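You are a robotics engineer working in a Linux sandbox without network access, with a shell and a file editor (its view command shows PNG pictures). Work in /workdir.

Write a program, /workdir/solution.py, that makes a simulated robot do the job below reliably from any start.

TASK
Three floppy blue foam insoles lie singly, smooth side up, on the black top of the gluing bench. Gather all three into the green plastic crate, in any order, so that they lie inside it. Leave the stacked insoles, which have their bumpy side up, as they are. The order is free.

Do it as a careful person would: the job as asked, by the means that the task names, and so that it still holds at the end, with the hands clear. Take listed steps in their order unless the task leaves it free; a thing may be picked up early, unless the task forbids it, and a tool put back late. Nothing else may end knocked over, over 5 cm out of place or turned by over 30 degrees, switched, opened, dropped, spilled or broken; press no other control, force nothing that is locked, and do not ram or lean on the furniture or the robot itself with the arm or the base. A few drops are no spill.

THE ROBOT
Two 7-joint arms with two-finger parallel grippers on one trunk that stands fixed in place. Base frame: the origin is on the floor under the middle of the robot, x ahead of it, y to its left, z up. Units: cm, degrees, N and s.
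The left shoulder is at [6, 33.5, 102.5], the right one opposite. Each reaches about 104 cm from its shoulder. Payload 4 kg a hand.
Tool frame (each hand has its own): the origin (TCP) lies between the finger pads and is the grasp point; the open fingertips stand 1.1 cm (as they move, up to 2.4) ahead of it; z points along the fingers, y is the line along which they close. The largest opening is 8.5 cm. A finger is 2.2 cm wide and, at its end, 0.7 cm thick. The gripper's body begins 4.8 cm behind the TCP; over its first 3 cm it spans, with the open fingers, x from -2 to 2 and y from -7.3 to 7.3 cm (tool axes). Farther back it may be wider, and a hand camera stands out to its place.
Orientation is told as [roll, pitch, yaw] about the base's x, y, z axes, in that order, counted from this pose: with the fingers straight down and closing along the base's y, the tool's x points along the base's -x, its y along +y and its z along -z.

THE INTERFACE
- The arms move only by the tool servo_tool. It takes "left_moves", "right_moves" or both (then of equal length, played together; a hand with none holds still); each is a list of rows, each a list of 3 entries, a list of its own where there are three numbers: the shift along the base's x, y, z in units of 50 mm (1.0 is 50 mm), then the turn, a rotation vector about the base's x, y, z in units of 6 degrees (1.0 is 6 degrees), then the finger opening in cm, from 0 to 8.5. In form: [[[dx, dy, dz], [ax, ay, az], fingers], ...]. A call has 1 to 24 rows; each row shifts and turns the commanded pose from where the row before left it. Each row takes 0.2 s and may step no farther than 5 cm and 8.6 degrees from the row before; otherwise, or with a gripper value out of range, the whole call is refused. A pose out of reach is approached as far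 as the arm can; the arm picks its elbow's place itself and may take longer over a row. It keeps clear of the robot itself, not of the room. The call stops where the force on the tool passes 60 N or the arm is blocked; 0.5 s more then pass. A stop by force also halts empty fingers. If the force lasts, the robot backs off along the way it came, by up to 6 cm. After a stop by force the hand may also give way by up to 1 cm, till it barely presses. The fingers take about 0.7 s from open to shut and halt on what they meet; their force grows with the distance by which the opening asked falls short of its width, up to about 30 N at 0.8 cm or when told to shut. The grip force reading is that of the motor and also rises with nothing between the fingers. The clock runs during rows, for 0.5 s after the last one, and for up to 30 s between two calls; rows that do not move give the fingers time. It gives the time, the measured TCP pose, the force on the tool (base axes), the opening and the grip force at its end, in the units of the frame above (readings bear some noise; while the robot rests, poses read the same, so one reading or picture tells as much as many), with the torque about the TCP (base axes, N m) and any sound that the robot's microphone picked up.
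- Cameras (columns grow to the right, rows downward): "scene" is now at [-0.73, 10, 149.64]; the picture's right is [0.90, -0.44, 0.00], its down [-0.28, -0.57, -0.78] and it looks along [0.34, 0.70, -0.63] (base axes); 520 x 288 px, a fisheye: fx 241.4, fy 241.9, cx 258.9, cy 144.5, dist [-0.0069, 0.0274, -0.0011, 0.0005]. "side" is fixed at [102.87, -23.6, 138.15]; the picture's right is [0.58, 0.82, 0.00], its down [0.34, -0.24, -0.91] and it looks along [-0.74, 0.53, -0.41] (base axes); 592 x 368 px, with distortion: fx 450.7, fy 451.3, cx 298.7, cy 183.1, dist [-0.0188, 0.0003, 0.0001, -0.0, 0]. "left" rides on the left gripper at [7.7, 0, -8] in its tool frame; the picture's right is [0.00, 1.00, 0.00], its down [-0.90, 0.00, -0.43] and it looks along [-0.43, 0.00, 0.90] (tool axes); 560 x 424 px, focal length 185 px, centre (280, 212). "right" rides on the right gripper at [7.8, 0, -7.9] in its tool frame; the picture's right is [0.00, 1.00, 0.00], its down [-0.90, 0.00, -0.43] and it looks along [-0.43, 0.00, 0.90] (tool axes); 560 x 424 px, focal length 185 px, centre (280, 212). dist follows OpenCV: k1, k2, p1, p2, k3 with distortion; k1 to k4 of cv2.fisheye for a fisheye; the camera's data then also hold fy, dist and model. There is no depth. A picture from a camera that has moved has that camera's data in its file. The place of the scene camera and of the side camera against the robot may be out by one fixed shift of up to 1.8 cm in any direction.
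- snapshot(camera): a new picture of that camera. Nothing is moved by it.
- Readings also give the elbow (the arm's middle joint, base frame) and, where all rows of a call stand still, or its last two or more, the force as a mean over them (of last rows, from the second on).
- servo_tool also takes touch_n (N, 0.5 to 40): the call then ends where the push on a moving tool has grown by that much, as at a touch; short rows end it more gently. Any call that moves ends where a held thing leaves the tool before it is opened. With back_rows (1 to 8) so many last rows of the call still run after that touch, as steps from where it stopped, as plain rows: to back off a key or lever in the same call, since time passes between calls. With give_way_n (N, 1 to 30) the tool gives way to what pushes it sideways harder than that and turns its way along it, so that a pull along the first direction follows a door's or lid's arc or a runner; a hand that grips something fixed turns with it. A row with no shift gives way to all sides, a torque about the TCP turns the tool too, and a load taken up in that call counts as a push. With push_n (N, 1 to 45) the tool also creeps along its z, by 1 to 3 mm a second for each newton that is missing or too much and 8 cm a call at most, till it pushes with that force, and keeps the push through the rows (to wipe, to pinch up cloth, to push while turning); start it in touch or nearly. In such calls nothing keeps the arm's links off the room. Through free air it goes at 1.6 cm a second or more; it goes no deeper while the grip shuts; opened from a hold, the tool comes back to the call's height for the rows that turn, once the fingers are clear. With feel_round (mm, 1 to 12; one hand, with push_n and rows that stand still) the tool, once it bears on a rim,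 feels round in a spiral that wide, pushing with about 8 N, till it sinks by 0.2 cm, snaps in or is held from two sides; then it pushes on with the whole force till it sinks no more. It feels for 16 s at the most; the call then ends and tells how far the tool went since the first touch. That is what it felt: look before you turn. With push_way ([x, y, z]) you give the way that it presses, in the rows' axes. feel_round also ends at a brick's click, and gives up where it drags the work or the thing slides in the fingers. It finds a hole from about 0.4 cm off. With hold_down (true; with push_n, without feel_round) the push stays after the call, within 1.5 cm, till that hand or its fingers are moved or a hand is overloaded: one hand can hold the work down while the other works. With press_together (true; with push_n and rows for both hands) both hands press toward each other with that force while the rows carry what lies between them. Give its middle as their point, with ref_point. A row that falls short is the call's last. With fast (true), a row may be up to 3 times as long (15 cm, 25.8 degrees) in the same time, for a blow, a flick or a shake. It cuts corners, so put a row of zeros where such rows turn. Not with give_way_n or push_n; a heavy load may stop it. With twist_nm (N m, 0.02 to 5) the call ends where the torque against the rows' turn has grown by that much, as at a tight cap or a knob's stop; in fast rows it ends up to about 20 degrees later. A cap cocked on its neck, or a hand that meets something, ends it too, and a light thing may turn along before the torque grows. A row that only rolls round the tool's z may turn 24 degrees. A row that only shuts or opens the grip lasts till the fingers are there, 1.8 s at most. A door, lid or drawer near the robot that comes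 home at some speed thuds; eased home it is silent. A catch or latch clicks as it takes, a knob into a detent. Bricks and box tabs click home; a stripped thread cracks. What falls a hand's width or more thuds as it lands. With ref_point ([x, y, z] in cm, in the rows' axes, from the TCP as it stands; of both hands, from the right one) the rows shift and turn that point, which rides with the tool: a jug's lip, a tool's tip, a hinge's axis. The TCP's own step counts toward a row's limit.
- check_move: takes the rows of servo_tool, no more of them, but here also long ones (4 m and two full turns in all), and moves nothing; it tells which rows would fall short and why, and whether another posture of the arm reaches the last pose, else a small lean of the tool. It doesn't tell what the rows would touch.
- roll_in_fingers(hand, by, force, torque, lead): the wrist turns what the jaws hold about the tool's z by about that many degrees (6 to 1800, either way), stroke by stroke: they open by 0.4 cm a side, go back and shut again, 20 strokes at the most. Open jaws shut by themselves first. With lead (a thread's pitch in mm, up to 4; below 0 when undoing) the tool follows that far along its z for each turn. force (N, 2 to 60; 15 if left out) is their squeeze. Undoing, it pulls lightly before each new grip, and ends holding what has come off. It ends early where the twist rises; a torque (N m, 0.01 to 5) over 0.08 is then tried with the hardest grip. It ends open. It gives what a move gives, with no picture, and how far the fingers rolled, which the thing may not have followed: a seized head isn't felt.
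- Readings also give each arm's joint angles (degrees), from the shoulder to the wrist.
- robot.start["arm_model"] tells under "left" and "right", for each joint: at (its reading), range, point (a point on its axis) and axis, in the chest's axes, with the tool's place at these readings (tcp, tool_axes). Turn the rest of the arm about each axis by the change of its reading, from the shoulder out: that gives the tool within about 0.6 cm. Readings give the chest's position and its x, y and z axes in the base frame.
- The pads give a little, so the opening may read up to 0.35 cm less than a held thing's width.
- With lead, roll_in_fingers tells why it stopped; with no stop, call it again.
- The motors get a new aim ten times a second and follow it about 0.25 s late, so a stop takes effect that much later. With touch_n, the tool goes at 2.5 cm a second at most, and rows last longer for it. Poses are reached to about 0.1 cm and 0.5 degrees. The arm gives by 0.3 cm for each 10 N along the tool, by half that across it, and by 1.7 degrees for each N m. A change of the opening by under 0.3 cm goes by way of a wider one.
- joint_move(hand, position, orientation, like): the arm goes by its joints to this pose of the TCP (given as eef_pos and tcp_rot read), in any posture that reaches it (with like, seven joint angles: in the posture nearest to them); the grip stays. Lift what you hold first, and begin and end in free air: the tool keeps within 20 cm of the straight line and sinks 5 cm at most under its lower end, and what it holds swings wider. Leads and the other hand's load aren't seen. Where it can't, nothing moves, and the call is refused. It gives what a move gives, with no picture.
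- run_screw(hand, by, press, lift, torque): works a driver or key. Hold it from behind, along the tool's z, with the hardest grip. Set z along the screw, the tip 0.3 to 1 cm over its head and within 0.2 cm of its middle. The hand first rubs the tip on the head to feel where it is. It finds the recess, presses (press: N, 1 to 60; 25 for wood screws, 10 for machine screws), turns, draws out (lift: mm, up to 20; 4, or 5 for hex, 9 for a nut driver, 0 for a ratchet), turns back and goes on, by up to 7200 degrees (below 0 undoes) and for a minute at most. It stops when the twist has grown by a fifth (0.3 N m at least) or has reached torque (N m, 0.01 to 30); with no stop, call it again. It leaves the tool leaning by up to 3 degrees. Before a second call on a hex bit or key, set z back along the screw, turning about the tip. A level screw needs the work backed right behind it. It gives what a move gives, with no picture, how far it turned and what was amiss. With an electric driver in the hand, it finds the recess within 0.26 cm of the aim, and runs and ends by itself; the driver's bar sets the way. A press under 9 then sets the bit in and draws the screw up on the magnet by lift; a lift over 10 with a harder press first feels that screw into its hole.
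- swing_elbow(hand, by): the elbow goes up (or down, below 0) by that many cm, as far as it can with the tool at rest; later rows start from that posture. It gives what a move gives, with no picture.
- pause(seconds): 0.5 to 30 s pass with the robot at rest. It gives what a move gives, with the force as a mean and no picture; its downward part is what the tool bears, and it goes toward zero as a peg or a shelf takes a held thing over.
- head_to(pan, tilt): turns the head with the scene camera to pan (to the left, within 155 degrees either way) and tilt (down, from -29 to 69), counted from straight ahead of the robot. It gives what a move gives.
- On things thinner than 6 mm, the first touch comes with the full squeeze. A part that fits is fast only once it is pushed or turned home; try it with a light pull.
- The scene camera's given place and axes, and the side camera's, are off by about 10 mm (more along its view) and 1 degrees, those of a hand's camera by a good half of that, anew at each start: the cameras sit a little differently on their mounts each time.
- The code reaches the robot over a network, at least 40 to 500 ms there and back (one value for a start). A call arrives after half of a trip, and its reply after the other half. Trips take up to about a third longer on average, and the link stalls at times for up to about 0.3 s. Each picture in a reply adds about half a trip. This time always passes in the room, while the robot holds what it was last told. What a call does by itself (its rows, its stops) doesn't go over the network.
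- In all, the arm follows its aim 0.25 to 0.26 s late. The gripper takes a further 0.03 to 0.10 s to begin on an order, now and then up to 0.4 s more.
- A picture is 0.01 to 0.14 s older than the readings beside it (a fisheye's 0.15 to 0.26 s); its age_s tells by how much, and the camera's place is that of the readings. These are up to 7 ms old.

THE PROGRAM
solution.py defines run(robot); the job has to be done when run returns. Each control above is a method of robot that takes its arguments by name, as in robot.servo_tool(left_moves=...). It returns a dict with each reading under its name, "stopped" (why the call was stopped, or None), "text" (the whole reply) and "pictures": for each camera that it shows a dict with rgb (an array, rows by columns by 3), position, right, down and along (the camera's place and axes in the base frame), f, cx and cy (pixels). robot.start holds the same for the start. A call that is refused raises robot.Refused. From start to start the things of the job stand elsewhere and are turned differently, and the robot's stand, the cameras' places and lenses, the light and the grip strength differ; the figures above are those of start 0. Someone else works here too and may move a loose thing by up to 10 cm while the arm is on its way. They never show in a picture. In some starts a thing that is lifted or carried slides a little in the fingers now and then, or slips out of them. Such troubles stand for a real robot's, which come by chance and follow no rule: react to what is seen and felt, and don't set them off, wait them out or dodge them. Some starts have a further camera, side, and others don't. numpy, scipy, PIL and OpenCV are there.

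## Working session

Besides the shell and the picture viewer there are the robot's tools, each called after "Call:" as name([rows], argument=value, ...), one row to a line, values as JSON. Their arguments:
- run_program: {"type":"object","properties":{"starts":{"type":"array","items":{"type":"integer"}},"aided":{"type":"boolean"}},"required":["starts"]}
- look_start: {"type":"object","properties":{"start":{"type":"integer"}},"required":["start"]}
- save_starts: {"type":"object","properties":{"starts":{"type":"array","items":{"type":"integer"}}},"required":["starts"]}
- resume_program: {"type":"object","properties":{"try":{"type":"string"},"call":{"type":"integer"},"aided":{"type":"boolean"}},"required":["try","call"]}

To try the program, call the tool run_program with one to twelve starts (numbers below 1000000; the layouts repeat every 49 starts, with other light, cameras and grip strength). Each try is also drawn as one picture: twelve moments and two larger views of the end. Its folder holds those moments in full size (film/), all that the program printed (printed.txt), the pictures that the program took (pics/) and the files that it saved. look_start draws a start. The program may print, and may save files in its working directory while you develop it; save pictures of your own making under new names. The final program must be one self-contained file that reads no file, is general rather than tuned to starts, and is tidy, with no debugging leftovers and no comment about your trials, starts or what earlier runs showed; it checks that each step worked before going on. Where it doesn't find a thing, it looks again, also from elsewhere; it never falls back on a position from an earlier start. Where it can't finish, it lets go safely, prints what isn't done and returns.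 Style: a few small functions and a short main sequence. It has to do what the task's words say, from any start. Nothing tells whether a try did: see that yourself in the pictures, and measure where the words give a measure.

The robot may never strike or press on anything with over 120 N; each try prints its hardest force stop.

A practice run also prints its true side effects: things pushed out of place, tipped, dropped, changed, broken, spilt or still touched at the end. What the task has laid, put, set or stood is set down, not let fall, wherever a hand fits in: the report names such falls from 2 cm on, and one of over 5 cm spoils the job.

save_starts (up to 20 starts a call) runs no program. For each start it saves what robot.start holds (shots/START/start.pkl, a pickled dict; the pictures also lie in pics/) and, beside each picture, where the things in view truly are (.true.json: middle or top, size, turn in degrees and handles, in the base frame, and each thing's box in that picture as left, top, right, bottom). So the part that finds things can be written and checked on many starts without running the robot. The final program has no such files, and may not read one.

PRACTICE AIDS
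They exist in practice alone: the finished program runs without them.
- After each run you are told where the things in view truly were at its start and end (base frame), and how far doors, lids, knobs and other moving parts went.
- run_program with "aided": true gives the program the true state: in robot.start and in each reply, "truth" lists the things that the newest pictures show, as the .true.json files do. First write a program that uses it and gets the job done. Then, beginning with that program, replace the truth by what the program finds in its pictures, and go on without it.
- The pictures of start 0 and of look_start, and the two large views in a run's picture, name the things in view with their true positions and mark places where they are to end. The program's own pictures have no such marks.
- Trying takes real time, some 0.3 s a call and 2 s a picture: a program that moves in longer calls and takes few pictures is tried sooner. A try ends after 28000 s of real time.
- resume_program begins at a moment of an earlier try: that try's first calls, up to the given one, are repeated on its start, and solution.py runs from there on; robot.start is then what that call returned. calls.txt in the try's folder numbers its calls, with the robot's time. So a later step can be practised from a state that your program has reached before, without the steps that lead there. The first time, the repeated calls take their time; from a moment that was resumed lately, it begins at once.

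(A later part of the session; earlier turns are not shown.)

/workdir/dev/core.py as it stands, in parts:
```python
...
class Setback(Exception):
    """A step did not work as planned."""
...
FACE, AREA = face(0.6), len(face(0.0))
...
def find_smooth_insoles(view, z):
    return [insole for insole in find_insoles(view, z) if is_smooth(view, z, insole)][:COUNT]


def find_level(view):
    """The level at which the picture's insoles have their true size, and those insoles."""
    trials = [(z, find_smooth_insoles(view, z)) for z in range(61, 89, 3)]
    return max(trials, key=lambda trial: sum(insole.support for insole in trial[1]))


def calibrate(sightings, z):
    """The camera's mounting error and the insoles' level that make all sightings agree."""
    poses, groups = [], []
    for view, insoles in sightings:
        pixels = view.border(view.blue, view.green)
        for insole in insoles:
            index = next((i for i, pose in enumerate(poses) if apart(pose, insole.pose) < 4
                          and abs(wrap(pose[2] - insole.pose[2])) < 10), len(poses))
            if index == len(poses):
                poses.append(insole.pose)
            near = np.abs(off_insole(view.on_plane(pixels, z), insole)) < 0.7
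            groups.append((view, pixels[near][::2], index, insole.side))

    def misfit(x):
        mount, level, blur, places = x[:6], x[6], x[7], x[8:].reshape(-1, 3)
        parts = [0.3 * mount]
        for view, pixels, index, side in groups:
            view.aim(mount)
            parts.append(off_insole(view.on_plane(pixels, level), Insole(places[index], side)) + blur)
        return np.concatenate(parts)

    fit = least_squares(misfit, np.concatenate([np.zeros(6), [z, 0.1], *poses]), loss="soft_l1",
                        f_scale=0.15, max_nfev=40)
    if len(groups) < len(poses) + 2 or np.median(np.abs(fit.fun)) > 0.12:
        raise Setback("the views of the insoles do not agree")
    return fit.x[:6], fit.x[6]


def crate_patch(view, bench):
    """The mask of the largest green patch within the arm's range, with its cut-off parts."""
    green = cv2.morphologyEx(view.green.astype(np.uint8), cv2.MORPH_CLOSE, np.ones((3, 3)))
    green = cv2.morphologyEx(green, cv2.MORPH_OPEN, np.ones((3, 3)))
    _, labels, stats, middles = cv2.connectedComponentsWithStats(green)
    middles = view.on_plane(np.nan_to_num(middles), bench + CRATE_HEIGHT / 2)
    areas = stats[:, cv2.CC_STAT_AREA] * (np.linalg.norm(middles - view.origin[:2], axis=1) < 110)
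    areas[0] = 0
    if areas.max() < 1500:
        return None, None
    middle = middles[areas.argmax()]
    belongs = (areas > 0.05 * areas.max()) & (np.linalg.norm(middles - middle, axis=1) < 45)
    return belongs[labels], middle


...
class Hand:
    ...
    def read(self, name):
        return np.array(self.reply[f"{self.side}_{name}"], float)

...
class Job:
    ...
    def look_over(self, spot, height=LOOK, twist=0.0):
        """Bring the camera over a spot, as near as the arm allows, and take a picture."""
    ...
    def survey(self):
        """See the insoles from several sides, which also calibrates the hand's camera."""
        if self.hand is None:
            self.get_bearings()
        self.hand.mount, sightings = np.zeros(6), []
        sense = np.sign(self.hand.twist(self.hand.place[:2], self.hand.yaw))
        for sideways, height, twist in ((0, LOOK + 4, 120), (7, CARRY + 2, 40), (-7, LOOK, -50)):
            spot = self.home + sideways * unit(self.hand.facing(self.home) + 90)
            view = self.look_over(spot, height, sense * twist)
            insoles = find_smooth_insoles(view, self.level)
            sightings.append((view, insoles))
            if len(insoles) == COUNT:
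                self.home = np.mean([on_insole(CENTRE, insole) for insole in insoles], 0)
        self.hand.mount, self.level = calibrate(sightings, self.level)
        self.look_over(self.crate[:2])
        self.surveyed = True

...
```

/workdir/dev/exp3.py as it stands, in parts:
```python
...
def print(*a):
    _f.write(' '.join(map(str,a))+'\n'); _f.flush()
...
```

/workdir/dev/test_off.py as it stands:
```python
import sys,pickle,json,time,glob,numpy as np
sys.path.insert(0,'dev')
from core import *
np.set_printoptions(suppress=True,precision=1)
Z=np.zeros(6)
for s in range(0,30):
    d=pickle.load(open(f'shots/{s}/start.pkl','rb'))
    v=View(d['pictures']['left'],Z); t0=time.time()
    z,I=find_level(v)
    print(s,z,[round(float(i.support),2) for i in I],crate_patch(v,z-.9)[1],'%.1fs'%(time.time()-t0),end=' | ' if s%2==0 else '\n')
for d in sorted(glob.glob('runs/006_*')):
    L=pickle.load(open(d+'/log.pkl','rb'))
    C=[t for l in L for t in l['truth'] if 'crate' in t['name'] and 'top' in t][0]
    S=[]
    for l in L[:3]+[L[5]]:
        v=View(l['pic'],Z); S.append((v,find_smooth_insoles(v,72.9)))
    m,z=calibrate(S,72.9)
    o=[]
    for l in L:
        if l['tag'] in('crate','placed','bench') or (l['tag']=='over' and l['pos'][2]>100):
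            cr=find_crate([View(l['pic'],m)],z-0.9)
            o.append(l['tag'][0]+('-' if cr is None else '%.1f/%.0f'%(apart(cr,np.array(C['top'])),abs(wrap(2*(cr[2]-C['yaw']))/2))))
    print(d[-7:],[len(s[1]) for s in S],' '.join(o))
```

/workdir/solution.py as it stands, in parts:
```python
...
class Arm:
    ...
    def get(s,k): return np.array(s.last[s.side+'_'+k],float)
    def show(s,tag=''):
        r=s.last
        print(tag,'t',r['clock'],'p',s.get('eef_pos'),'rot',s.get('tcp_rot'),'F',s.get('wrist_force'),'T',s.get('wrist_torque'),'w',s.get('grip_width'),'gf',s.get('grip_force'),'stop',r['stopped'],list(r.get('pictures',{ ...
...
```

```bash
cd /workdir && sed -n 298,332p dev/core.py
```

```text
    normals /= np.linalg.norm(normals, axis=1, keepdims=True) + 1e-9
    return np.max(points @ normals.T - np.sum(hull * normals, 1), 1)


def find_crate(views, bench):
    """The crate's pose from its silhouettes; None unless the views leave only one answer."""
    edges, hulls, middle = [], [], None
    for view in views:
        patch, spot = crate_patch(view, bench)
        if patch is not None:
            hull = cv2.convexHull(cv2.findNonZero(patch.astype(np.uint8)))
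            edge = view.border(patch, view.blue)[::2]
            outer = np.array([cv2.pointPolygonTest(hull, p.tolist(), True) < 2.5 for p in edge], bool)
            edges.append((view, view.on_plane(edge[outer], bench + CRATE_HEIGHT)))
            hulls.append((view, view.on_plane(hull[:, 0], bench + CRATE_HEIGHT)))
            middle = spot
    count = sum(len(points) for _, points in edges)
    if count < 60:
        return None

    def misfit(crate):
        gaps = [off_silhouette(points, crate, view, bench) for view, points in edges]
        spill = [off_silhouette(points, crate, view, bench).clip(0) for view, points in hulls]
        return np.concatenate(gaps + spill)

    fits = [least_squares(misfit, [*middle, heading], loss="soft_l1", f_scale=0.3, x_scale=[1, 1, 2],
                          max_nfev=40) for heading in range(0, 180, 20)]
    best = min(fits, key=lambda fit: fit.cost)
    good = np.abs(best.fun[:count]) < 0.8
    slopes = best.jac[:count][good, :2]
    pinned = np.linalg.eigvalsh(slopes.T @ slopes)[0] > 12
    rivals = [fit for fit in fits if apart(fit.x, best.x) > 2.5 and fit.cost < 1.5 * best.cost + 3]
    return best.x if good.mean() > 0.85 and pinned and not rivals else None
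```

```bash
cd /workdir && python3 - <<'E'
import re
s=open('dev/core.py').read()
s=s.replace('''    trials = [(z, find_smooth_insoles(view, z)) for z in range(61, 89, 3)]
    return max(trials, key=lambda trial: sum(insole.support for insole in trial[1]))
''','''    trials = [(z, find_smooth_insoles(view, z)) for z in range(62, 87, 4)]
    z, insoles = max(trials, key=lambda trial: sum(insole.support for insole in trial[1]))
    if insoles:
        z = calibrate([(view, insoles)], z)[1]
    return z, find_smooth_insoles(view, z)
''')
s=s.replace('''    if len(groups) < len(poses) + 2 or np.median(np.abs(fit.fun)) > 0.12:
        raise Setback("the views of the insoles do not agree")
    return fit.x[:6], fit.x[6]
''','''    agreed = len(groups) >= len(poses) + 2 and np.median(np.abs(fit.fun)) < 0.12
    return fit.x[:6], fit.x[6], agreed
''')
s=s.replace('''(np.linalg.norm(middles - middle, axis=1) < 45)''','''(np.linalg.norm(middles - middle, axis=1) < 70)''')
open('dev/core.py','w').write(s)
t=open('dev/test_off.py').read()
t=t.replace("m,z=calibrate(S,72.9)","m,z,ok=calibrate(S,72.9)").replace("print(s,z,","print(s,round(z,1),")
t=t.replace("for s in range(0,30):","for s in (range(0,30) if 'L' in sys.argv[1] else []):").replace("for d in sorted(glob.glob('runs/006_*')):","for d in (sorted(glob.glob('runs/006_*')) if 'C' in sys.argv[1] else []):")
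open('dev/test_off.py','w').write(t)
E
(python3 dev/test_off.py L > /tmp/L.txt 2>&1 &) ; python3 dev/test_off.py C; sleep 120; cat /tmp/L.txt
```

```text
start11 [3, 3, 3, 3] c0.3/0 b- o0.1/0 p0.1/0 b- o0.3/1 p0.2/1 b- o0.2/0 p0.1/0 b-
start12 [3, 3, 3, 3] c0.1/0 b1.3/0 o0.1/0 p0.2/0 b- o0.1/0 o0.1/0 p- b- o0.1/0 p0.0/0 b-
start13 [3, 3, 3, 3] c0.2/1 b- o0.3/0 p- b- o- p- b- o0.1/0 p- b-
start15 [3, 3, 3, 3] c0.3/0 b- o0.2/0 p0.2/0 b- o0.2/0 p- b- o0.2/0 p0.4/0 b-
start16 [3, 3, 3, 3] c0.3/0 b- o0.1/1 p0.1/1 b- o0.2/0 p0.2/0 b- o0.2/1 p0.2/1 b-
start17 [3, 3, 3, 3] c0.2/0 b- o0.2/0 p0.2/0 b- o0.2/0 p0.2/0 b- o0.2/1 p0.2/1 b-
start18 [3, 3, 3, 3] c- b- o0.1/0 p0.4/2 b- o0.1/0 p- b- o0.2/0 p- b-
start22 [3, 3, 3, 3] c0.3/0 b- o0.2/0 p0.3/0 b- o0.3/0 o- p- b- o0.2/0 p0.3/1 b-
start25 [3, 3, 3, 3] c0.2/0 b- o- p0.2/1 b- o0.1/0 p- b- o- p0.1/0 b-
_start7 [3, 3, 3, 3] c0.2/0 b- o0.2/1 p0.1/0 b- o0.2/1 p0.5/1 b- o0.1/0 p- b-
_start8 [3, 3, 3, 3] c0.2/0 b- o0.1/0 p- b- o0.2/0 p0.3/0 b- o0.2/0 p0.4/0 b-
_start9 [3, 3, 3, 3] c0.1/0 b- o0.1/0 p0.1/0 b- o0.1/0 p0.1/0 b- o0.1/0 p0.2/0 b-
```

```bash
sleep 60; cat /tmp/L.txt; ps aux | grep test_off | head
```

```text
0 73.1 [1.0, 1.0, 0.71] [31.5 82. ] 9.1s | 1 72.4 [0.89, 0.89, 0.74] [25.1 81.4] 9.1s
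2 72.1 [0.86, 0.71, 0.45] [36.6 75.5] 8.0s | 3 73.1 [0.87, 0.87, 0.82] [31.8 74.8] 8.2s
4 74.2 [0.79, 0.79, 0.7] [37.6 82. ] 8.3s | 5 71.8 [1.0, 0.99, 0.87] [30.1 76.7] 7.5s
6 72.1 [1.0, 1.0, 0.86] [31.7 77.8] 8.5s | 7 72.4 [1.0, 1.0, 0.8] [33.5 78.8] 8.0s
8 72.9 [0.83, 0.83, 0.71] [27.1 77.1] 7.8s | 9 73.4 [0.93, 0.93, 0.82] [29.7 78.2] 7.5s
10 72.2 [1.0, 1.0, 0.74] [29.3 74.6] 7.6s | 11 74.2 [0.84, 0.84, 0.79] [26.2 83.1] 6.8s
12 71.3 [0.81, 0.81, 0.75] [35.8 91.3] 6.9s | 13 72.2 [1.0, 1.0, 0.68] [34.1 78.6] 7.2s
14 71.7 [0.99, 0.56] [77.4 34.4] 6.4s | 15 72.5 [0.97, 0.97, 0.88] [25.5 72.8] 7.5s
16 72.9 [0.93, 0.93, 0.85] [29.3 82.5] 6.3s | 17 72.8 [1.0, 0.96, 0.84] [35.3 80.4] 6.1s
18 71.8 [1.0, 0.99, 0.66] [31.3 82.3] 6.3s | 19 73.0 [1.0, 1.0, 0.89] [41.9 76.5] 7.3s
20 70.9 [1.0, 1.0, 0.69] [34.1 74.1] 6.1s | 21 71.6 [1.0, 0.87, 0.65] [38.4 72.9] 7.0s
22 72.3 [1.0, 1.0, 0.82] [37.2 83.2] 7.1s | 23 73.1 [1.0, 1.0, 0.79] [26.8 75.1] 6.6s
24 74.0 [1.0, 1.0, 0.86] [37.9 75.4] 7.6s | 25 73.8 [1.0, 1.0, 0.84] [32.5 75. ] 7.5s
26 72.7 [0.98, 0.91, 0.74] [30.3 73.6] 6.8s | 27 72.1 [0.82, 0.82, 0.79] [32.9 74.1] 6.2s
28 72.6 [1.0, 1.0, 0.84] [26.8 71.9] 6.3s | 29 71.6 [0.79, 0.69, 0.68] [30.7 83.2] 7.5s
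agent     2381  0.0  0.0   4320  2668 ?        S    20:59   0:00 grep test_off
```

```bash
cd /workdir && python3 - <<'E'
s=open('dev/core.py').read()
s=s.replace('''        self.hand.mount, self.level = calibrate(sightings, self.level)
        self.look_over(self.crate[:2])
''','''        if not any(insoles for _, insoles in sightings):
            self.level = find_level(view)[0]
            raise Setback("the insoles are not in sight")
        mount, self.level, agreed = calibrate(sightings, self.level)
        if not agreed:
            raise Setback("the views of the insoles do not agree")
        self.hand.mount = mount
        self.look_over(self.crate[:2])
''')
s=s.replace('''    """The camera's mounting error and the insoles' level that make all sightings agree."""''','''    """The camera's mounting error and the insoles' level that fit best, and whether all agree."""''')
open('dev/core.py','w').write(s)
E
cat > dev/tail.py <<'E'


# ---- dev logging
import time as _time, traceback as _tb
_run = run
_log = None
def _w(*a):
    _log.write(' '.join(map(str, a)) + '\n'); _log.flush()
class _Spy:
    def __init__(s, robot):
        s.r = robot; s.start = robot.start; s.Refused = robot.Refused; s.n = 0; s.pics = 0
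    def __getattr__(s, name):
        f = getattr(s.r, name)
        def call(**kw):
            s.n += 1
            try:
                r = f(**kw)
            except s.Refused as e:
                _w(s.n, name, 'REFUSED', e); raise
            st = [x.name for x in _tb.extract_stack()[:-1] if x.name not in ('run', '<module>', 'call', 'step', 'wrapped')][-4:]
            if name == 'snapshot':
                s.pics += 1; _w(s.n, 'snap', s.pics, '/'.join(st))
            else:
                h = 'right' if 'right_moves' in kw or kw.get('hand') == 'right' else 'left'
                _w(s.n, name[:5], h[0], 't%.0f' % r['clock'], r[h + '_eef_pos'], r[h + '_tcp_rot'], 'F', r[h + '_wrist_force'], 'w', r[h + '_grip_width'], 'g', r[h + '_grip_force'], r['stopped'] or '', '/'.join(st))
            return r
        return call
def _trace(cls, name, show):
    f = getattr(cls, name)
    def wrapped(self, *a, **k):
        try:
            r = f(self, *a, **k)
        except Setback as e:
            _w('  !!', name, e); raise
        _w('  ==', name, show(self, r)); return r
    setattr(cls, name, wrapped)
def _ins(l): return [(np.round(i.pose, 1).tolist(), int(i.side), round(float(i.support), 2)) for i in l]
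_trace(Job, 'get_bearings', lambda j, r: (j.level, j.home, j.crate, j.hand.side))
_trace(Job, 'survey', lambda j, r: (j.level, j.home, j.hand.mount))
_trace(Job, 'locate_crate', lambda j, r: j.crate)
_trace(Job, 'find_loose', lambda j, r: (_ins(r), j.filled.sum() / AREA, j.delivered))
_trace(Job, 'recheck', lambda j, r: _ins([r]))
_trace(Job, 'pick', lambda j, r: (j.felt, j.held))
_trace(Job, 'slide', lambda j, r: '')
_trace(Job, 'plan_slide', lambda j, r: r)
_trace(Job, 'deliver', lambda j, r: j.delivered)
def run(robot):
    global _log
    _log = open('log.txt', 'w'); np.set_printoptions(suppress=True, precision=2)
    try:
        _run(_Spy(robot))
    except Exception:
        _w(_tb.format_exc()); raise
E
cat dev/core.py dev/tail.py > solution.py && python3 -c "import solution"
```

```text
(no output)
```

Call:
run_program(starts=[0])

```text
start 0: the program ran to its end; ended at 197 s after 107 calls; force stops 0; side effects: none; picture: runs/008_start0/film.png
truly, at the start (base frame, cm): size 43 right insole middle [39.4, 23.0, 72.5]; spare crate top [31.9, 77.8, 73.2], turned -52.0 degrees; size 43 right insole middle [39.4, 35.0, 72.5]; size 43 right insole middle [39.4, 11.0, 72.5]
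truly, at the end (base frame, cm): size 43 right insole middle [37.7, 69.1, 73.7]; spare crate top [31.9, 77.8, 73.2], turned -52.0 degrees; size 43 right insole middle [30.9, 77.5, 73.7]; size 43 right insole middle [24.2, 86.3, 73.7]
truly, parts that move: glue roller turns from 0 (shut) to 360 (open) degrees: 0 at the start, 0 to 0 on the way, 0 at the end; gluer switch turns from -45 (shut) to 45 (open) degrees: -45 at the start, -45 to -45 on the way, -45 at the end; belt switch turns from -45 (shut) to 45 (open) degrees: -45 at the start, -45 to -45 on the way, -45 at the end; belt speed dial turns from -45 (shut) to 45 (open) degrees: -45 at the start, -45 to -45 on the way, -45 at the end
Done: all three insoles lie in the crate.
```

View /workdir/runs/008_start0/film.png

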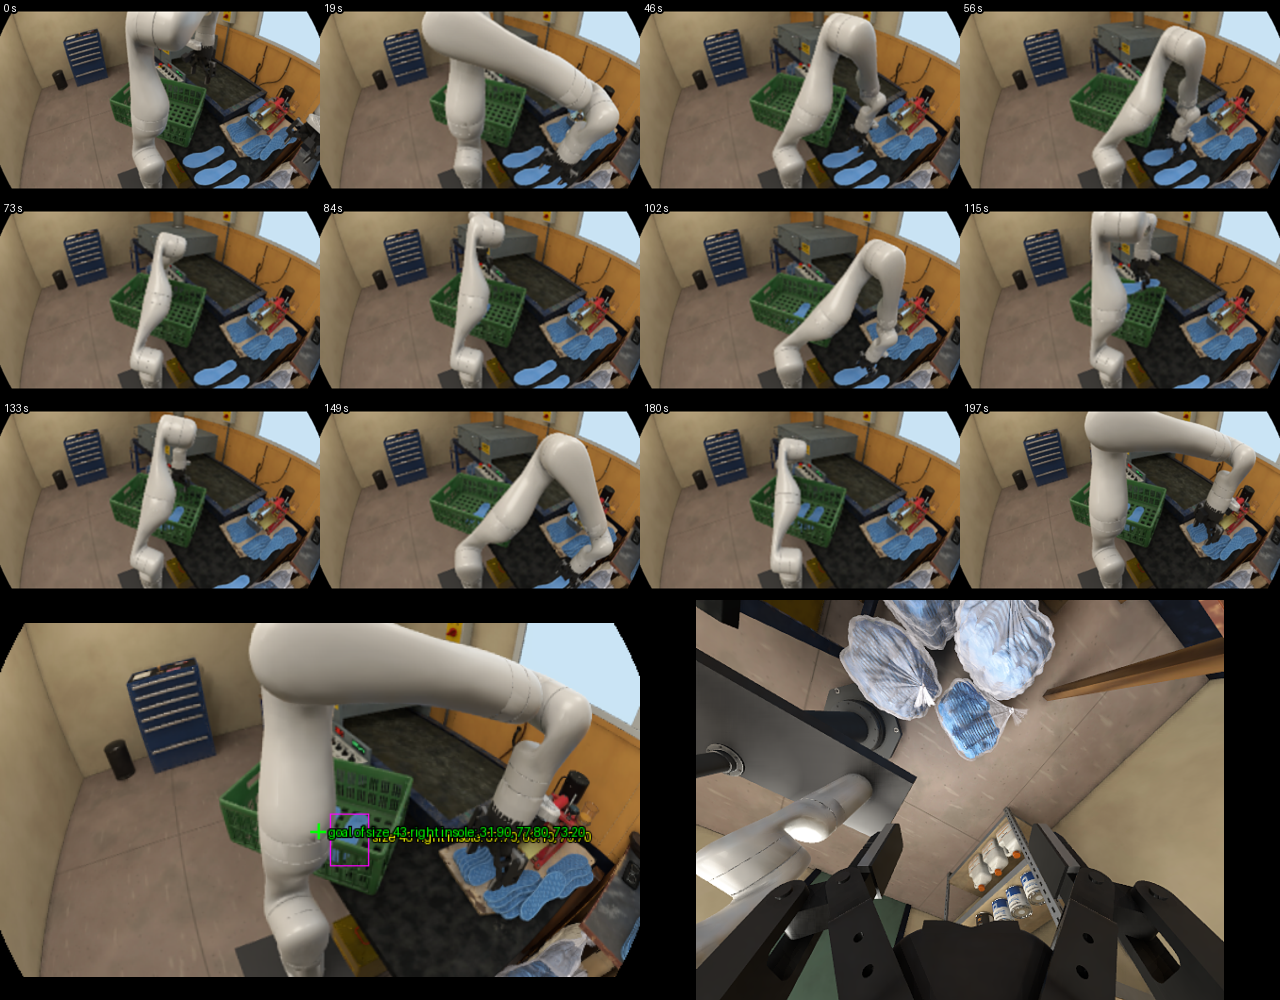

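```bash
cd /workdir && ls runs/008_start0 && cut -c1-190 runs/008_start0/log.txt
```

```text
calls.txt
film
film.png
log.txt
pics
printed.txt
solution.py
1 joint r t12 [33.36, -52.37, 114.22] [0.2, 0.0, -146.8] F [0.0, 0.2, -0.4] w 8.53 g 0.0  _run_code/survey/get_bearings/travel
  == get_bearings (np.float64(73.09939658954255), array([39.49, 23.68]), array([31.54, 82.02,  0.  ]), 'left')
2 servo l t15 [41.36, 16.25, 112.22] [0.0, 0.4, -76.7] F [0.2, -0.5, 1.0] w 8.52 g 0.0  survey/look_over/move/steer
3 snap 1 _run_code/survey/look_over/look
4 servo l t19 [29.26, 14.67, 100.34] [-0.2, -0.5, -169.1] F [-0.8, -0.2, -0.8] w 8.52 g 0.1  survey/look_over/move/steer
5 snap 2 _run_code/survey/look_over/look
6 servo l t23 [36.93, 36.23, 108.12] [0.2, 0.3, 123.8] F [-0.5, 0.0, -0.7] w 8.52 g 0.0  survey/look_over/move/steer
7 snap 3 _run_code/survey/look_over/look
8 servo l t28 [28.01, 75.26, 108.07] [0.1, -0.4, -117.8] F [-0.4, 1.1, 0.1] w 8.52 g 0.1  survey/look_over/move/steer
9 snap 4 _run_code/survey/look_over/look
  == survey (np.float64(72.98612901717009), array([39.53, 23.3 ]), array([-0.25, -0.26, -0.1 , -0.19,  0.83, -0.11]))
10 servo l t29 [28.02, 75.25, 108.1] [0.1, -0.2, -117.4] F [0.6, -0.3, -0.7] w 8.52 g 0.1  _run_code/rise/move/steer
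11 servo l t30 [28.02, 75.25, 108.08] [0.1, -0.3, -117.4] F [0.1, -0.4, -0.4] w 8.52 g 0.0  _run_code/rise/move/steer
12 snap 5 _run_code/fetch/locate_crate/look
  == locate_crate [ 32.09  77.78 -51.73]
13 servo l t31 [28.03, 75.22, 108.08] [-0.4, 0.2, -117.4] F [0.4, -0.5, -0.2] w 8.52 g 0.1  find_loose/look_over/move/steer
14 joint l t35 [32.1, 25.49, 108.08] [-0.1, -0.1, 163.0] F [0.4, -0.1, -0.3] w 8.52 g 0.1  fetch/find_loose/look_over/travel
15 servo l t35 [32.21, 25.62, 108.09] [0.0, -0.1, 163.1] F [0.4, 0.2, -0.2] w 8.52 g 0.0  find_loose/look_over/move/steer
16 snap 6 fetch/find_loose/look_over/look
  == find_loose ([([42.0, 22.2, 177.1], 1, 1.0), ([42.0, 10.2, 177.0], 1, 0.99), ([42.0, 34.2, 177.1], 1, 0.93)], np.float64(0.0), 0)
17 servo l t39 [41.82, 34.15, 98.1] [0.3, 0.2, 176.8] F [0.9, 0.7, -0.2] w 8.52 g 0.1  fetch/pick/move/steer
18 snap 7 fetch/pick/recheck/look
  == recheck [([42.0, 34.2, 177.3], 1, 0.74)]
19 servo l t46 [42.09, 34.2, 85.02] [-0.3, 0.0, 177.8] F [-1.2, -0.2, 0.1] w 8.52 g 0.1  fetch/pick/move/steer
20 snap 8 fetch/pick/recheck/look
  == recheck [([42.1, 34.2, 177.3], 1, 0.52)]
21 servo l t49 [42.02, 34.21, 77.7] [0.2, -0.2, 176.9] F [1.0, 0.6, 0.6] w 8.52 g 0.1  fetch/pick/move/steer
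22 snap 9 fetch/pick/recheck/look
  == recheck [([42.1, 34.2, 177.4], 1, 0.32)]
23 servo l t51 [42.14, 34.13, 76.02] [-0.2, 0.0, 177.4] F [-0.4, 1.0, -0.5] w 8.52 g 0.0  fetch/pick/move/steer
24 servo l t53 [42.24, 34.14, 73.09] [-0.2, 0.1, 177.4] F [-0.4, -0.9, 1.3] w 8.52 g 0.0 stopped in row 10 (left hand): the force on the tool changed by as much as was asked; the commanded p
25 servo l t55 [42.01, 34.25, 73.99] [0.0, 0.0, 177.4] F [0.2, 1.1, 0.1] w 5.67 g 13.0  fetch/pick/move/steer
26 servo l t56 [42.23, 34.19, 78.03] [0.0, 0.0, 177.3] F [-0.5, 0.1, 0.0] w 5.67 g 12.8  fetch/pick/move/steer
27 snap 10 _run_code/fetch/pick/look
28 servo l t58 [42.2, 34.25, 98.17] [0.0, 0.1, 177.4] F [0.1, -0.3, -0.6] w 5.67 g 12.6  pick/rise/move/steer
29 servo l t59 [42.23, 34.25, 98.01] [0.0, 0.0, 177.4] F [0.5, -0.1, 0.1] w 5.67 g 12.1  pick/rise/move/steer
  == pick (np.float64(71.99000000000001), (np.float64(1.0), np.float64(-0.0)))
30 servo l t59 [42.23, 34.25, 98.02] [0.0, 0.0, 177.4] F [-1.2, 0.7, -0.4] w 5.67 g 12.7  _run_code/rise/move/steer
31 servo l t60 [42.21, 34.25, 98.13] [0.0, 0.0, 177.4] F [-1.0, -0.2, -1.0] w 5.67 g 11.7  _run_code/rise/move/steer
32 servo l t63 [35.82, 61.7, 107.99] [0.0, 0.0, 177.4] F [0.2, -0.8, 0.2] w 5.67 g 12.7  _run_code/deliver/move/steer
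33 snap 11 _run_code/deliver/locate_crate/look
  == locate_crate [ 31.92  77.71 -51.52]
34 servo l t65 [33.51, 78.87, 98.13] [0.0, 0.1, -141.2] F [-0.6, 0.5, -0.1] w 5.67 g 12.6  _run_code/deliver/move/steer
35 servo l t73 [33.36, 78.81, 78.68] [0.1, 0.0, -141.8] F [1.0, 0.6, -0.9] w 5.67 g 12.7  _run_code/deliver/move/steer
36 servo l t75 [33.49, 78.81, 75.63] [0.1, 0.0, -141.8] F [-0.1, -0.1, 0.1] w 5.67 g 12.7  _run_code/deliver/set_down/steer
37 servo l t77 [33.41, 78.84, 75.64] [0.1, 0.0, -141.8] F [0.6, 0.0, -0.2] w 7.8 g 0.0  deliver/set_down/move/steer
38 servo l t79 [33.47, 79.02, 78.7] [-0.3, -0.2, -141.3] F [0.8, 0.3, 0.3] w 7.8 g 0.1  _run_code/deliver/move/steer
39 servo l t80 [33.45, 78.84, 98.16] [0.1, -0.1, -141.3] F [-0.6, -0.1, -0.7] w 8.53 g 0.0  _run_code/deliver/move/steer
40 servo l t81 [33.38, 78.95, 108.08] [-0.2, 0.3, -141.3] F [0.6, 0.0, -0.2] w 8.53 g 0.0  _run_code/deliver/move/steer
41 snap 12 _run_module_as_main/_run_code/deliver/look
  == deliver 1
42 servo l t82 [33.38, 78.94, 108.04] [-0.1, 0.2, -141.4] F [-0.8, -0.7, 0.8] w 8.53 g 0.1  _run_code/rise/move/steer
43 servo l t84 [33.48, 78.97, 108.18] [0.4, 0.1, -141.4] F [-0.2, -0.1, -0.5] w 8.53 g 0.0  _run_code/rise/move/steer
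44 snap 13 _run_code/fetch/locate_crate/look
  == locate_crate [ 32.08  77.7  -51.6 ]
45 servo l t88 [32.09, 25.39, 108.06] [-0.3, 0.1, 162.8] F [-0.6, 0.8, -0.5] w 8.53 g 0.1  find_loose/look_over/move/steer
46 snap 14 fetch/find_loose/look_over/look
  == find_loose ([([42.0, 22.2, 177.0], 1, 1.0), ([42.0, 10.1, 177.0], 1, 0.99)], np.float64(0.9794871794871794), 1)
47 servo l t90 [42.04, 22.24, 97.94] [0.1, -0.4, 177.0] F [-0.7, -1.7, -0.1] w 8.53 g 0.1  fetch/pick/move/steer
48 snap 15 fetch/pick/recheck/look
  == recheck [([41.9, 22.2, 177.1], 1, 0.76)]
49 servo l t96 [41.81, 22.22, 85.17] [-0.1, 0.3, 177.0] F [0.2, 0.1, -0.4] w 8.53 g 0.0  fetch/pick/move/steer
50 snap 16 fetch/pick/recheck/look
  == recheck [([42.0, 22.2, 177.2], 1, 0.53)]
51 servo l t100 [42.0, 22.25, 77.69] [0.2, 0.1, 177.2] F [0.7, -0.3, 0.0] w 8.53 g 0.0  fetch/pick/move/steer
52 snap 17 fetch/pick/recheck/look
  == recheck [([42.0, 22.2, 177.4], 1, 0.34)]
53 servo l t102 [42.11, 22.2, 75.98] [0.1, -0.3, 177.6] F [0.5, 0.2, 0.1] w 8.53 g 0.0  fetch/pick/move/steer
54 servo l t104 [42.05, 22.21, 73.08] [0.0, -0.3, 177.6] F [0.3, 0.2, -0.4] w 8.53 g 0.0 stopped in row 9 (left hand): the force on the tool changed by as much as was asked; the commanded po
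55 servo l t105 [42.01, 22.09, 74.01] [0.0, 0.0, 177.1] F [-0.1, -0.5, 0.3] w 5.7 g 12.8  fetch/pick/move/steer
56 servo l t107 [42.11, 22.21, 78.01] [0.0, 0.1, 177.1] F [0.5, 0.5, 0.2] w 5.62 g 13.4  fetch/pick/move/steer
57 snap 18 _run_code/fetch/pick/look
58 servo l t109 [42.13, 22.26, 98.04] [0.0, 0.1, 177.1] F [-0.2, 0.7, 0.4] w 5.62 g 13.2  pick/rise/move/steer
59 servo l t110 [42.15, 22.28, 98.15] [0.0, 0.1, 177.1] F [0.3, -0.7, -0.5] w 5.62 g 12.7  pick/rise/move/steer
  == pick (np.float64(71.98), (np.float64(1.0), np.float64(-0.0)))
60 servo l t110 [42.14, 22.28, 98.14] [0.0, 0.0, 177.1] F [-0.1, 0.2, -0.6] w 5.62 g 13.4  _run_code/rise/move/steer
61 servo l t111 [42.14, 22.28, 98.14] [0.0, 0.0, 177.1] F [-0.6, 0.1, -0.3] w 5.62 g 13.4  _run_code/rise/move/steer
62 servo l t115 [35.85, 61.36, 108.13] [0.0, 0.0, 177.1] F [-0.4, -0.4, 0.7] w 5.62 g 12.5  _run_code/deliver/move/steer
63 snap 19 _run_code/deliver/locate_crate/look
  == locate_crate [ 31.91  77.8  -52.06]
64 servo l t118 [40.26, 70.38, 98.05] [-0.2, 0.0, -141.6] F [0.2, -0.2, -0.8] w 5.62 g 13.3  _run_code/deliver/move/steer
65 servo l t126 [40.21, 70.33, 78.61] [0.3, 0.3, -142.1] F [-0.4, -0.1, -0.4] w 5.62 g 13.0  _run_code/deliver/move/steer
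66 servo l t128 [40.19, 70.34, 75.74] [-0.1, -0.1, -142.1] F [0.0, 0.0, -0.9] w 5.62 g 12.8  _run_code/deliver/set_down/steer
67 servo l t130 [40.17, 70.31, 75.76] [-0.1, 0.0, -142.1] F [0.0, 0.6, -0.4] w 7.83 g 0.0  deliver/set_down/move/steer
68 servo l t131 [40.18, 70.39, 78.54] [-0.1, -0.1, -142.1] F [0.0, -0.3, -0.3] w 7.79 g 0.0  _run_code/deliver/move/steer
69 servo l t133 [40.24, 70.31, 98.05] [0.0, -0.1, -142.1] F [-0.2, 0.2, 0.4] w 8.53 g 0.1  _run_code/deliver/move/steer
70 servo l t134 [40.22, 70.37, 108.13] [0.0, 0.2, -142.1] F [-0.1, -0.3, -0.5] w 8.53 g 0.1  _run_code/deliver/move/steer
71 snap 20 _run_module_as_main/_run_code/deliver/look
  == deliver 2
72 servo l t135 [40.19, 70.33, 108.14] [0.1, 0.1, -142.1] F [-0.8, -0.3, 0.4] w 8.53 g 0.1  _run_code/rise/move/steer
73 servo l t136 [40.2, 70.33, 108.12] [0.1, 0.1, -142.1] F [0.8, 0.2, 0.3] w 8.53 g 0.1  _run_code/rise/move/steer
74 snap 21 _run_code/fetch/locate_crate/look
  == locate_crate [ 32.    77.75 -51.69]
75 servo l t140 [32.16, 25.5, 108.19] [0.0, -0.1, 163.2] F [-0.6, -0.5, 0.5] w 8.53 g 0.0  find_loose/look_over/move/steer
76 snap 22 fetch/find_loose/look_over/look
  == find_loose ([([42.0, 10.2, 177.0], 1, 0.98)], np.float64(1.9897435897435898), 2)
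77 servo l t143 [42.2, 10.13, 98.12] [-0.1, 0.1, 176.7] F [0.4, -0.5, -0.2] w 8.53 g 0.1  fetch/pick/move/steer
78 snap 23 fetch/pick/recheck/look
  == recheck [([42.0, 10.2, 177.1], 1, 0.75)]
79 servo l t149 [41.92, 10.38, 85.06] [0.0, 0.0, 177.1] F [-0.1, 0.5, -0.3] w 8.53 g 0.1  fetch/pick/move/steer
80 snap 24 fetch/pick/recheck/look
  == recheck [([42.1, 10.2, 177.1], 1, 0.53)]
81 servo l t153 [42.02, 10.21, 77.48] [0.0, 0.0, 177.1] F [0.7, -0.4, -0.2] w 8.53 g 0.0  fetch/pick/move/steer
82 snap 25 fetch/pick/recheck/look
  == recheck [([42.1, 10.2, 177.2], 1, 0.38)]
83 servo l t155 [42.08, 9.99, 76.18] [0.0, 0.1, 177.1] F [0.3, -0.3, 0.2] w 8.53 g 0.0  fetch/pick/move/steer
84 servo l t158 [42.09, 10.09, 73.09] [0.0, 0.0, 177.6] F [0.6, 0.4, 0.7] w 8.53 g 0.4 stopped in row 10 (left hand): the force on the tool changed by as much as was asked; the commanded pos
85 servo l t159 [42.13, 10.14, 74.01] [0.0, -0.1, 177.1] F [0.3, 0.6, 0.1] w 5.67 g 13.5  fetch/pick/move/steer
86 servo l t160 [42.07, 10.2, 78.01] [0.0, -0.1, 177.1] F [-0.4, 0.6, -0.5] w 5.61 g 13.0  fetch/pick/move/steer
87 snap 26 _run_code/fetch/pick/look
88 servo l t162 [42.15, 10.24, 98.16] [0.0, -0.1, 177.1] F [0.2, 0.3, -0.9] w 5.61 g 13.0  pick/rise/move/steer
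89 servo l t163 [42.1, 10.11, 97.99] [-0.1, -0.1, 177.1] F [0.0, 0.7, -0.9] w 5.61 g 12.8  pick/rise/move/steer
  == pick (np.float64(71.98), (np.float64(1.0), np.float64(-0.0)))
90 servo l t164 [42.12, 10.18, 98.15] [0.0, -0.1, 177.1] F [0.4, -0.4, -0.5] w 5.61 g 13.5  _run_code/rise/move/steer
91 servo l t165 [42.11, 10.18, 98.15] [0.0, -0.1, 177.1] F [-0.4, -1.0, -0.1] w 5.61 g 13.0  _run_code/rise/move/steer
92 servo l t169 [35.84, 61.61, 107.96] [0.0, 0.3, 177.0] F [-1.0, -0.6, 0.1] w 5.61 g 12.5  _run_code/deliver/move/steer
93 snap 27 _run_code/deliver/locate_crate/look
  == locate_crate [ 31.92  77.68 -51.58]
94 servo l t171 [26.62, 87.6, 98.22] [0.1, 0.3, -141.4] F [0.0, -0.3, -0.7] w 5.61 g 12.1  _run_code/deliver/move/steer
95 servo l t180 [26.59, 87.67, 78.66] [-0.1, -0.4, -141.5] F [-0.8, 0.6, -0.9] w 5.61 g 12.9  _run_code/deliver/move/steer
96 servo l t183 [26.62, 87.62, 75.66] [-0.2, 0.0, -141.5] F [-0.2, -0.5, 0.3] w 5.61 g 13.0  _run_code/deliver/set_down/steer
97 servo l t184 [26.58, 87.63, 75.64] [0.1, 0.1, -141.5] F [0.2, 0.0, 0.0] w 7.89 g 0.0  deliver/set_down/move/steer
98 servo l t185 [26.53, 87.47, 78.71] [0.1, 0.1, -141.5] F [-0.6, -0.7, -0.5] w 7.89 g 0.0  _run_code/deliver/move/steer
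99 servo l t187 [26.8, 87.45, 97.94] [0.2, -0.1, -141.8] F [1.0, 0.0, 1.2] w 8.28 g 0.1  _run_code/deliver/move/steer
100 servo l t188 [26.54, 87.39, 108.23] [0.1, 0.0, -141.8] F [-0.7, 0.2, -0.4] w 8.28 g 0.1  _run_code/deliver/move/steer
101 snap 28 _run_module_as_main/_run_code/deliver/look
  == deliver 3
102 servo l t189 [26.64, 87.48, 108.21] [-0.3, -0.2, -141.8] F [0.0, 0.0, -0.1] w 8.28 g 0.0  _run_code/rise/move/steer
103 servo l t190 [26.62, 87.48, 108.2] [0.1, 0.0, -141.8] F [-0.1, -0.4, -0.7] w 8.28 g 0.0  _run_code/rise/move/steer
104 snap 29 _run_code/fetch/locate_crate/look
  == locate_crate [ 32.09  77.71 -51.56]
  == find_loose ([], np.float64(3.056410256410256), 3)
105 servo l t191 [26.63, 87.48, 108.18] [0.1, 0.0, -141.8] F [0.5, -0.1, -0.6] w 8.28 g 0.0  withdraw/rise/move/steer
106 servo l t192 [26.55, 87.52, 108.19] [0.1, 0.0, -141.8] F [0.3, 0.7, -0.2] w 8.28 g 0.1  withdraw/rise/move/steer
107 servo l t197 [39.44, 23.35, 108.02] [-0.3, 0.2, 162.9] F [-0.1, -0.2, 0.9] w 8.28 g 0.1  _run_code/withdraw/move/steer
```

Call:
run_program(starts=[2,12,14,19,21,22,23,24,26])

```text
start 2: the program ran to its end; ended at 226 s after 125 calls; force stops 0; side effects: none; picture: runs/009_start2/film.png
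truly, at the start (base frame, cm): size 43 right insole middle [39.4, 23.0, 72.5]; spare crate top [38.6, 67.5, 73.2], turned 87.0 degrees; size 43 right insole middle [39.4, 35.0, 72.5]; size 43 right insole middle [39.4, 11.0, 72.5]
truly, at the end (base frame, cm): size 43 right insole middle [38.2, 68.2, 73.7]; spare crate top [38.6, 67.5, 73.2], turned 87.0 degrees; size 43 right insole middle [37.4, 57.1, 73.7]; size 43 right insole middle [38.6, 79.0, 73.7]
truly, parts that move: glue roller turns from 0 (shut) to 360 (open) degrees: 0 at the start, 0 to 0 on the way, 0 at the end; belt speed dial turns from -45 (shut) to 45 (open) degrees: -45 at the start, -45 to -45 on the way, -45 at the end; heater switch turns from -45 (shut) to 45 (open) degrees: -45 at the start, -45 to -45 on the way, -45 at the end; gluer switch turns from -45 (shut) to 45 (open) degrees: -45 at the start, -45 to -45 on the way, -45 at the end; belt switch turns from -45 (shut) to 45 (open) degrees: -45 at the start, -45 to -45 on the way, -45 at the end
Done: all three insoles lie in the crate.

start 12: the program ran to its end; ended at 258 s after 112 calls; force stops 0; side effects: none; picture: runs/009_start12/film.png
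truly, at the start (base frame, cm): size 43 right insole middle [44.4, 28.0, 72.5]; spare crate top [34.7, 93.0, 73.2], turned 110.0 degrees; size 43 right insole middle [44.4, 40.0, 72.5]; size 43 right insole middle [44.4, 16.0, 72.5]
truly, at the end (base frame, cm): size 43 right insole middle [40.0, 80.9, 73.7]; spare crate top [34.7, 93.0, 73.2], turned 110.0 degrees; size 43 right insole middle [35.9, 91.5, 73.7]; size 43 right insole middle [32.3, 101.8, 73.7]
truly, parts that move: gluer switch turns from -45 (shut) to 45 (open) degrees: -45 at the start, -45 to -45 on the way, -45 at the end; glue roller turns from 0 (shut) to 360 (open) degrees: 0 at the start, 0 to 0 on the way, 0 at the end; belt switch turns from -45 (shut) to 45 (open) degrees: -45 at the start, -45 to -45 on the way, -45 at the end; belt speed dial turns from -45 (shut) to 45 (open) degrees: -45 at the start, -45 to -45 on the way, -45 at the end; heater switch turns from -45 (shut) to 45 (open) degrees: -45 at the start, -45 to -45 on the way, -45 at the end; temperature dial turns from -45 (shut) to 45 (open) degrees: 0 at the start, 0 to 0 on the way, 0 at the end
Done: all three insoles lie in the crate.

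start 14: the program ran to its end; ended at 226 s after 113 calls; force stops 0; side effects: none; picture: runs/009_start14/film.png
truly, at the start (base frame, cm): size 43 right insole middle [58.3, -4.5, 72.5]; spare crate top [81.5, 35.5, 73.2], turned 143.0 degrees; size 43 right insole middle [66.8, 4.0, 72.5]; size 43 right insole middle [49.8, -13.0, 72.5]
truly, at the end (base frame, cm): size 43 right insole middle [71.2, 44.2, 73.7]; spare crate top [81.5, 35.5, 73.2], turned 143.0 degrees; size 43 right insole middle [79.6, 37.7, 73.7]; size 43 right insole middle [75.4, 40.8, 74.5]; size 43 left insole middle [64.3, -74.1, 96.3]; size 43 left insole middle [63.1, -72.3, 92.0]; size 43 left insole middle [61.7, -70.4, 88.6]; size 43 left insole middle [62.2, -70.9, 89.5]; size 43 left insole middle [63.8, -72.8, 92.8]; size 43 left insole middle [64.0, -73.8, 93.7]; size 43 left insole middle [62.8, -72.3, 90.3]; size 43 left insole middle [63.6, -72.1, 91.1]; size 43 left insole middle [64.8, -74.4, 95.3]; size 43 left insole middle [62.2, -70.6, 87.7]; size 43 left insole middle [65.0, -73.9, 94.5]; size 43 left insole middle [62.2, -70.4, 86.9]
Done: all three insoles lie in the crate.

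start 19: the program ran to its end; ended at 209 s after 121 calls; force stops 0; side effects: none; picture: runs/009_start19/film.png
truly, at the start (base frame, cm): size 43 right insole middle [39.4, 23.0, 72.5]; spare crate top [43.3, 69.5, 73.3], turned -91.0 degrees; size 43 right insole middle [39.4, 35.0, 72.5]; size 43 right insole middle [39.4, 11.0, 72.5]
truly, at the end (base frame, cm): size 43 right insole middle [42.3, 70.3, 73.9]; spare crate top [43.3, 69.5, 73.3], turned -91.0 degrees; size 43 right insole middle [41.7, 59.2, 73.8]; size 43 right insole middle [42.9, 81.0, 73.9]
truly, parts that move: glue roller turns from 0 (shut) to 360 (open) degrees: 0 at the start, 0 to 0 on the way, 0 at the end; belt switch turns from -45 (shut) to 45 (open) degrees: -45 at the start, -45 to -45 on the way, -45 at the end; belt speed dial turns from -45 (shut) to 45 (open) degrees: -45 at the start, -45 to -45 on the way, -45 at the end; heater switch turns from -45 (shut) to 45 (open) degrees: -45 at the start, -45 to -45 on the way, -45 at the end; gluer switch turns from -45 (shut) to 45 (open) degrees: -45 at the start, -45 to -45 on the way, -45 at the end; pressure roller turns from 0 (shut) to 360 (open) degrees: 0 at the start, 0 to 0 on the way, 0 at the end
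Done: all three insoles lie in the crate.

start 21: the program ran to its end; ended at 257 s after 125 calls; force stops 0; side effects: none; picture: runs/009_start21/film.png
truly, at the start (base frame, cm): size 43 right insole middle [39.4, 23.0, 72.5]; spare crate top [40.7, 65.5, 73.2], turned -103.0 degrees; size 43 right insole middle [39.5, 33.6, 72.5]; size 43 right insole middle [39.4, 11.0, 72.5]
truly, at the end (base frame, cm): size 43 right insole middle [40.4, 66.1, 73.7]; spare crate top [40.7, 65.5, 73.2], turned -103.0 degrees; size 43 right insole middle [37.8, 55.7, 73.7]; size 43 right insole middle [42.9, 76.7, 73.7]
truly, parts that move: belt speed dial turns from -45 (shut) to 45 (open) degrees: -45 at the start, -45 to -45 on the way, -45 at the end; heater switch turns from -45 (shut) to 45 (open) degrees: -45 at the start, -45 to -45 on the way, -45 at the end; gluer switch turns from -45 (shut) to 45 (open) degrees: -45 at the start, -45 to -45 on the way, -45 at the end; belt switch turns from -45 (shut) to 45 (open) degrees: -45 at the start, -45 to -45 on the way, -45 at the end; glue roller turns from 0 (shut) to 360 (open) degrees: 0 at the start, 0 to 0 on the way, 0 at the end
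Done: all three insoles lie in the crate.

start 22: the program ran to its end; ended at 192 s after 105 calls; force stops 0; side effects: none; picture: runs/009_start22/film.png
truly, at the start (base frame, cm): size 43 right insole middle [39.4, 23.0, 72.5]; spare crate top [32.6, 89.8, 73.2], turned 124.0 degrees; size 43 right insole middle [39.4, 35.0, 72.5]; size 43 right insole middle [39.4, 11.0, 72.5]
truly, at the end (base frame, cm): size 43 right insole middle [37.7, 80.5, 73.7]; spare crate top [32.6, 89.8, 73.2], turned 124.0 degrees; size 43 right insole middle [31.9, 89.7, 73.7]; size 43 right insole middle [25.2, 98.8, 73.7]
truly, parts that move: gluer switch turns from -45 (shut) to 45 (open) degrees: -45 at the start, -45 to -45 on the way, -45 at the end; glue roller turns from 0 (shut) to 360 (open) degrees: 0 at the start, 0 to 0 on the way, 0 at the end; belt switch turns from -45 (shut) to 45 (open) degrees: -45 at the start, -45 to -45 on the way, -45 at the end; belt speed dial turns from -45 (shut) to 45 (open) degrees: -45 at the start, -45 to -45 on the way, -45 at the end; heater switch turns from -45 (shut) to 45 (open) degrees: -45 at the start, -45 to -45 on the way, -45 at the end; temperature dial turns from -45 (shut) to 45 (open) degrees: 0 at the start, 0 to 0 on the way, 0 at the end; emergency stop slides from 0 (shut) to 7 (open) mm: 0 at the start, 0 to 0 on the way, 0 at the end
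Done: all three insoles lie in the crate.

start 23: the program ran to its end; ended at 210 s after 105 calls; force stops 0; side effects: none; picture: runs/009_start23/film.png
truly, at the start (base frame, cm): size 43 right insole middle [39.4, 23.0, 72.5]; spare crate top [26.8, 70.5, 73.2], turned 178.0 degrees; size 43 right insole middle [39.4, 35.0, 72.5]; size 43 right insole middle [39.4, 11.0, 72.5]
truly, at the end (base frame, cm): size 43 right insole middle [37.4, 69.1, 73.7]; spare crate top [26.8, 70.5, 73.2], turned 178.0 degrees; size 43 right insole middle [26.2, 69.5, 73.7]; size 43 right insole middle [15.4, 69.8, 73.7]
truly, parts that move: glue roller turns from 0 (shut) to 360 (open) degrees: 0 at the start, 0 to 0 on the way, 0 at the end; gluer switch turns from -45 (shut) to 45 (open) degrees: -45 at the start, -45 to -45 on the way, -45 at the end
Done: all three insoles lie in the crate.

start 24: the program ran to its end; ended at 255 s after 127 calls; force stops 0; side effects: none; picture: runs/009_start24/film.png
truly, at the start (base frame, cm): size 43 right insole middle [39.4, 23.0, 72.5]; spare crate top [40.5, 70.7, 73.2], turned -100.0 degrees; size 43 right insole middle [39.4, 35.0, 72.5]; size 43 right insole middle [39.4, 11.0, 72.5]
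truly, at the end (base frame, cm): size 43 right insole middle [39.7, 71.4, 73.7]; spare crate top [40.5, 70.7, 73.2], turned -100.0 degrees; size 43 right insole middle [38.3, 60.2, 73.7]; size 43 right insole middle [42.2, 81.9, 73.7]
truly, parts that move: glue roller turns from 0 (shut) to 360 (open) degrees: 0 at the start, 0 to 0 on the way, 0 at the end; temperature dial turns from -45 (shut) to 45 (open) degrees: 0 at the start, 0 to 0 on the way, 0 at the end; gluer switch turns from -45 (shut) to 45 (open) degrees: -45 at the start, -45 to -45 on the way, -45 at the end; belt switch turns from -45 (shut) to 45 (open) degrees: -45 at the start, -45 to -45 on the way, -45 at the end; belt speed dial turns from -45 (shut) to 45 (open) degrees: -45 at the start, -45 to -45 on the way, -45 at the end
Done: all three insoles lie in the crate.

start 26: the program ran to its end; ended at 233 s after 111 calls; force stops 0; side effects: none; picture: runs/009_start26/film.png
truly, at the start (base frame, cm): size 43 right insole middle [39.4, 18.0, 72.5]; spare crate top [32.0, 69.8, 73.2], turned 43.0 degrees; size 43 right insole middle [39.4, 30.0, 72.5]; size 43 right insole middle [39.4, 6.0, 72.5]; spare crate middle [32.0, 69.8, 82.0], turned 43.0 degrees
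truly, at the end (base frame, cm): size 43 right insole middle [40.1, 76.1, 73.7]; spare crate top [32.0, 69.8, 73.2], turned 43.0 degrees; size 43 right insole middle [31.9, 68.7, 73.7]; size 43 right insole middle [23.8, 61.4, 73.7]
truly, parts that move: gluer switch turns from -45 (shut) to 45 (open) degrees: -45 at the start, -45 to -45 on the way, -45 at the end; glue roller turns from 0 (shut) to 360 (open) degrees: 0 at the start, 0 to 0 on the way, 0 at the end; pressure roller turns from 0 (shut) to 360 (open) degrees: 0 at the start, 0 to 0 on the way, 0 at the end; belt speed dial turns from -45 (shut) to 45 (open) degrees: -45 at the start, -45 to -45 on the way, -45 at the end; heater switch turns from -45 (shut) to 45 (open) degrees: -45 at the start, -45 to -45 on the way, -45 at the end; temperature dial turns from -45 (shut) to 45 (open) degrees: 0 at the start, 0 to 0 on the way, 0 at the end; belt switch turns from -45 (shut) to 45 (open) degrees: -45 at the start, -45 to -45 on the way, -45 at the end
Done: all three insoles lie in the crate.
```

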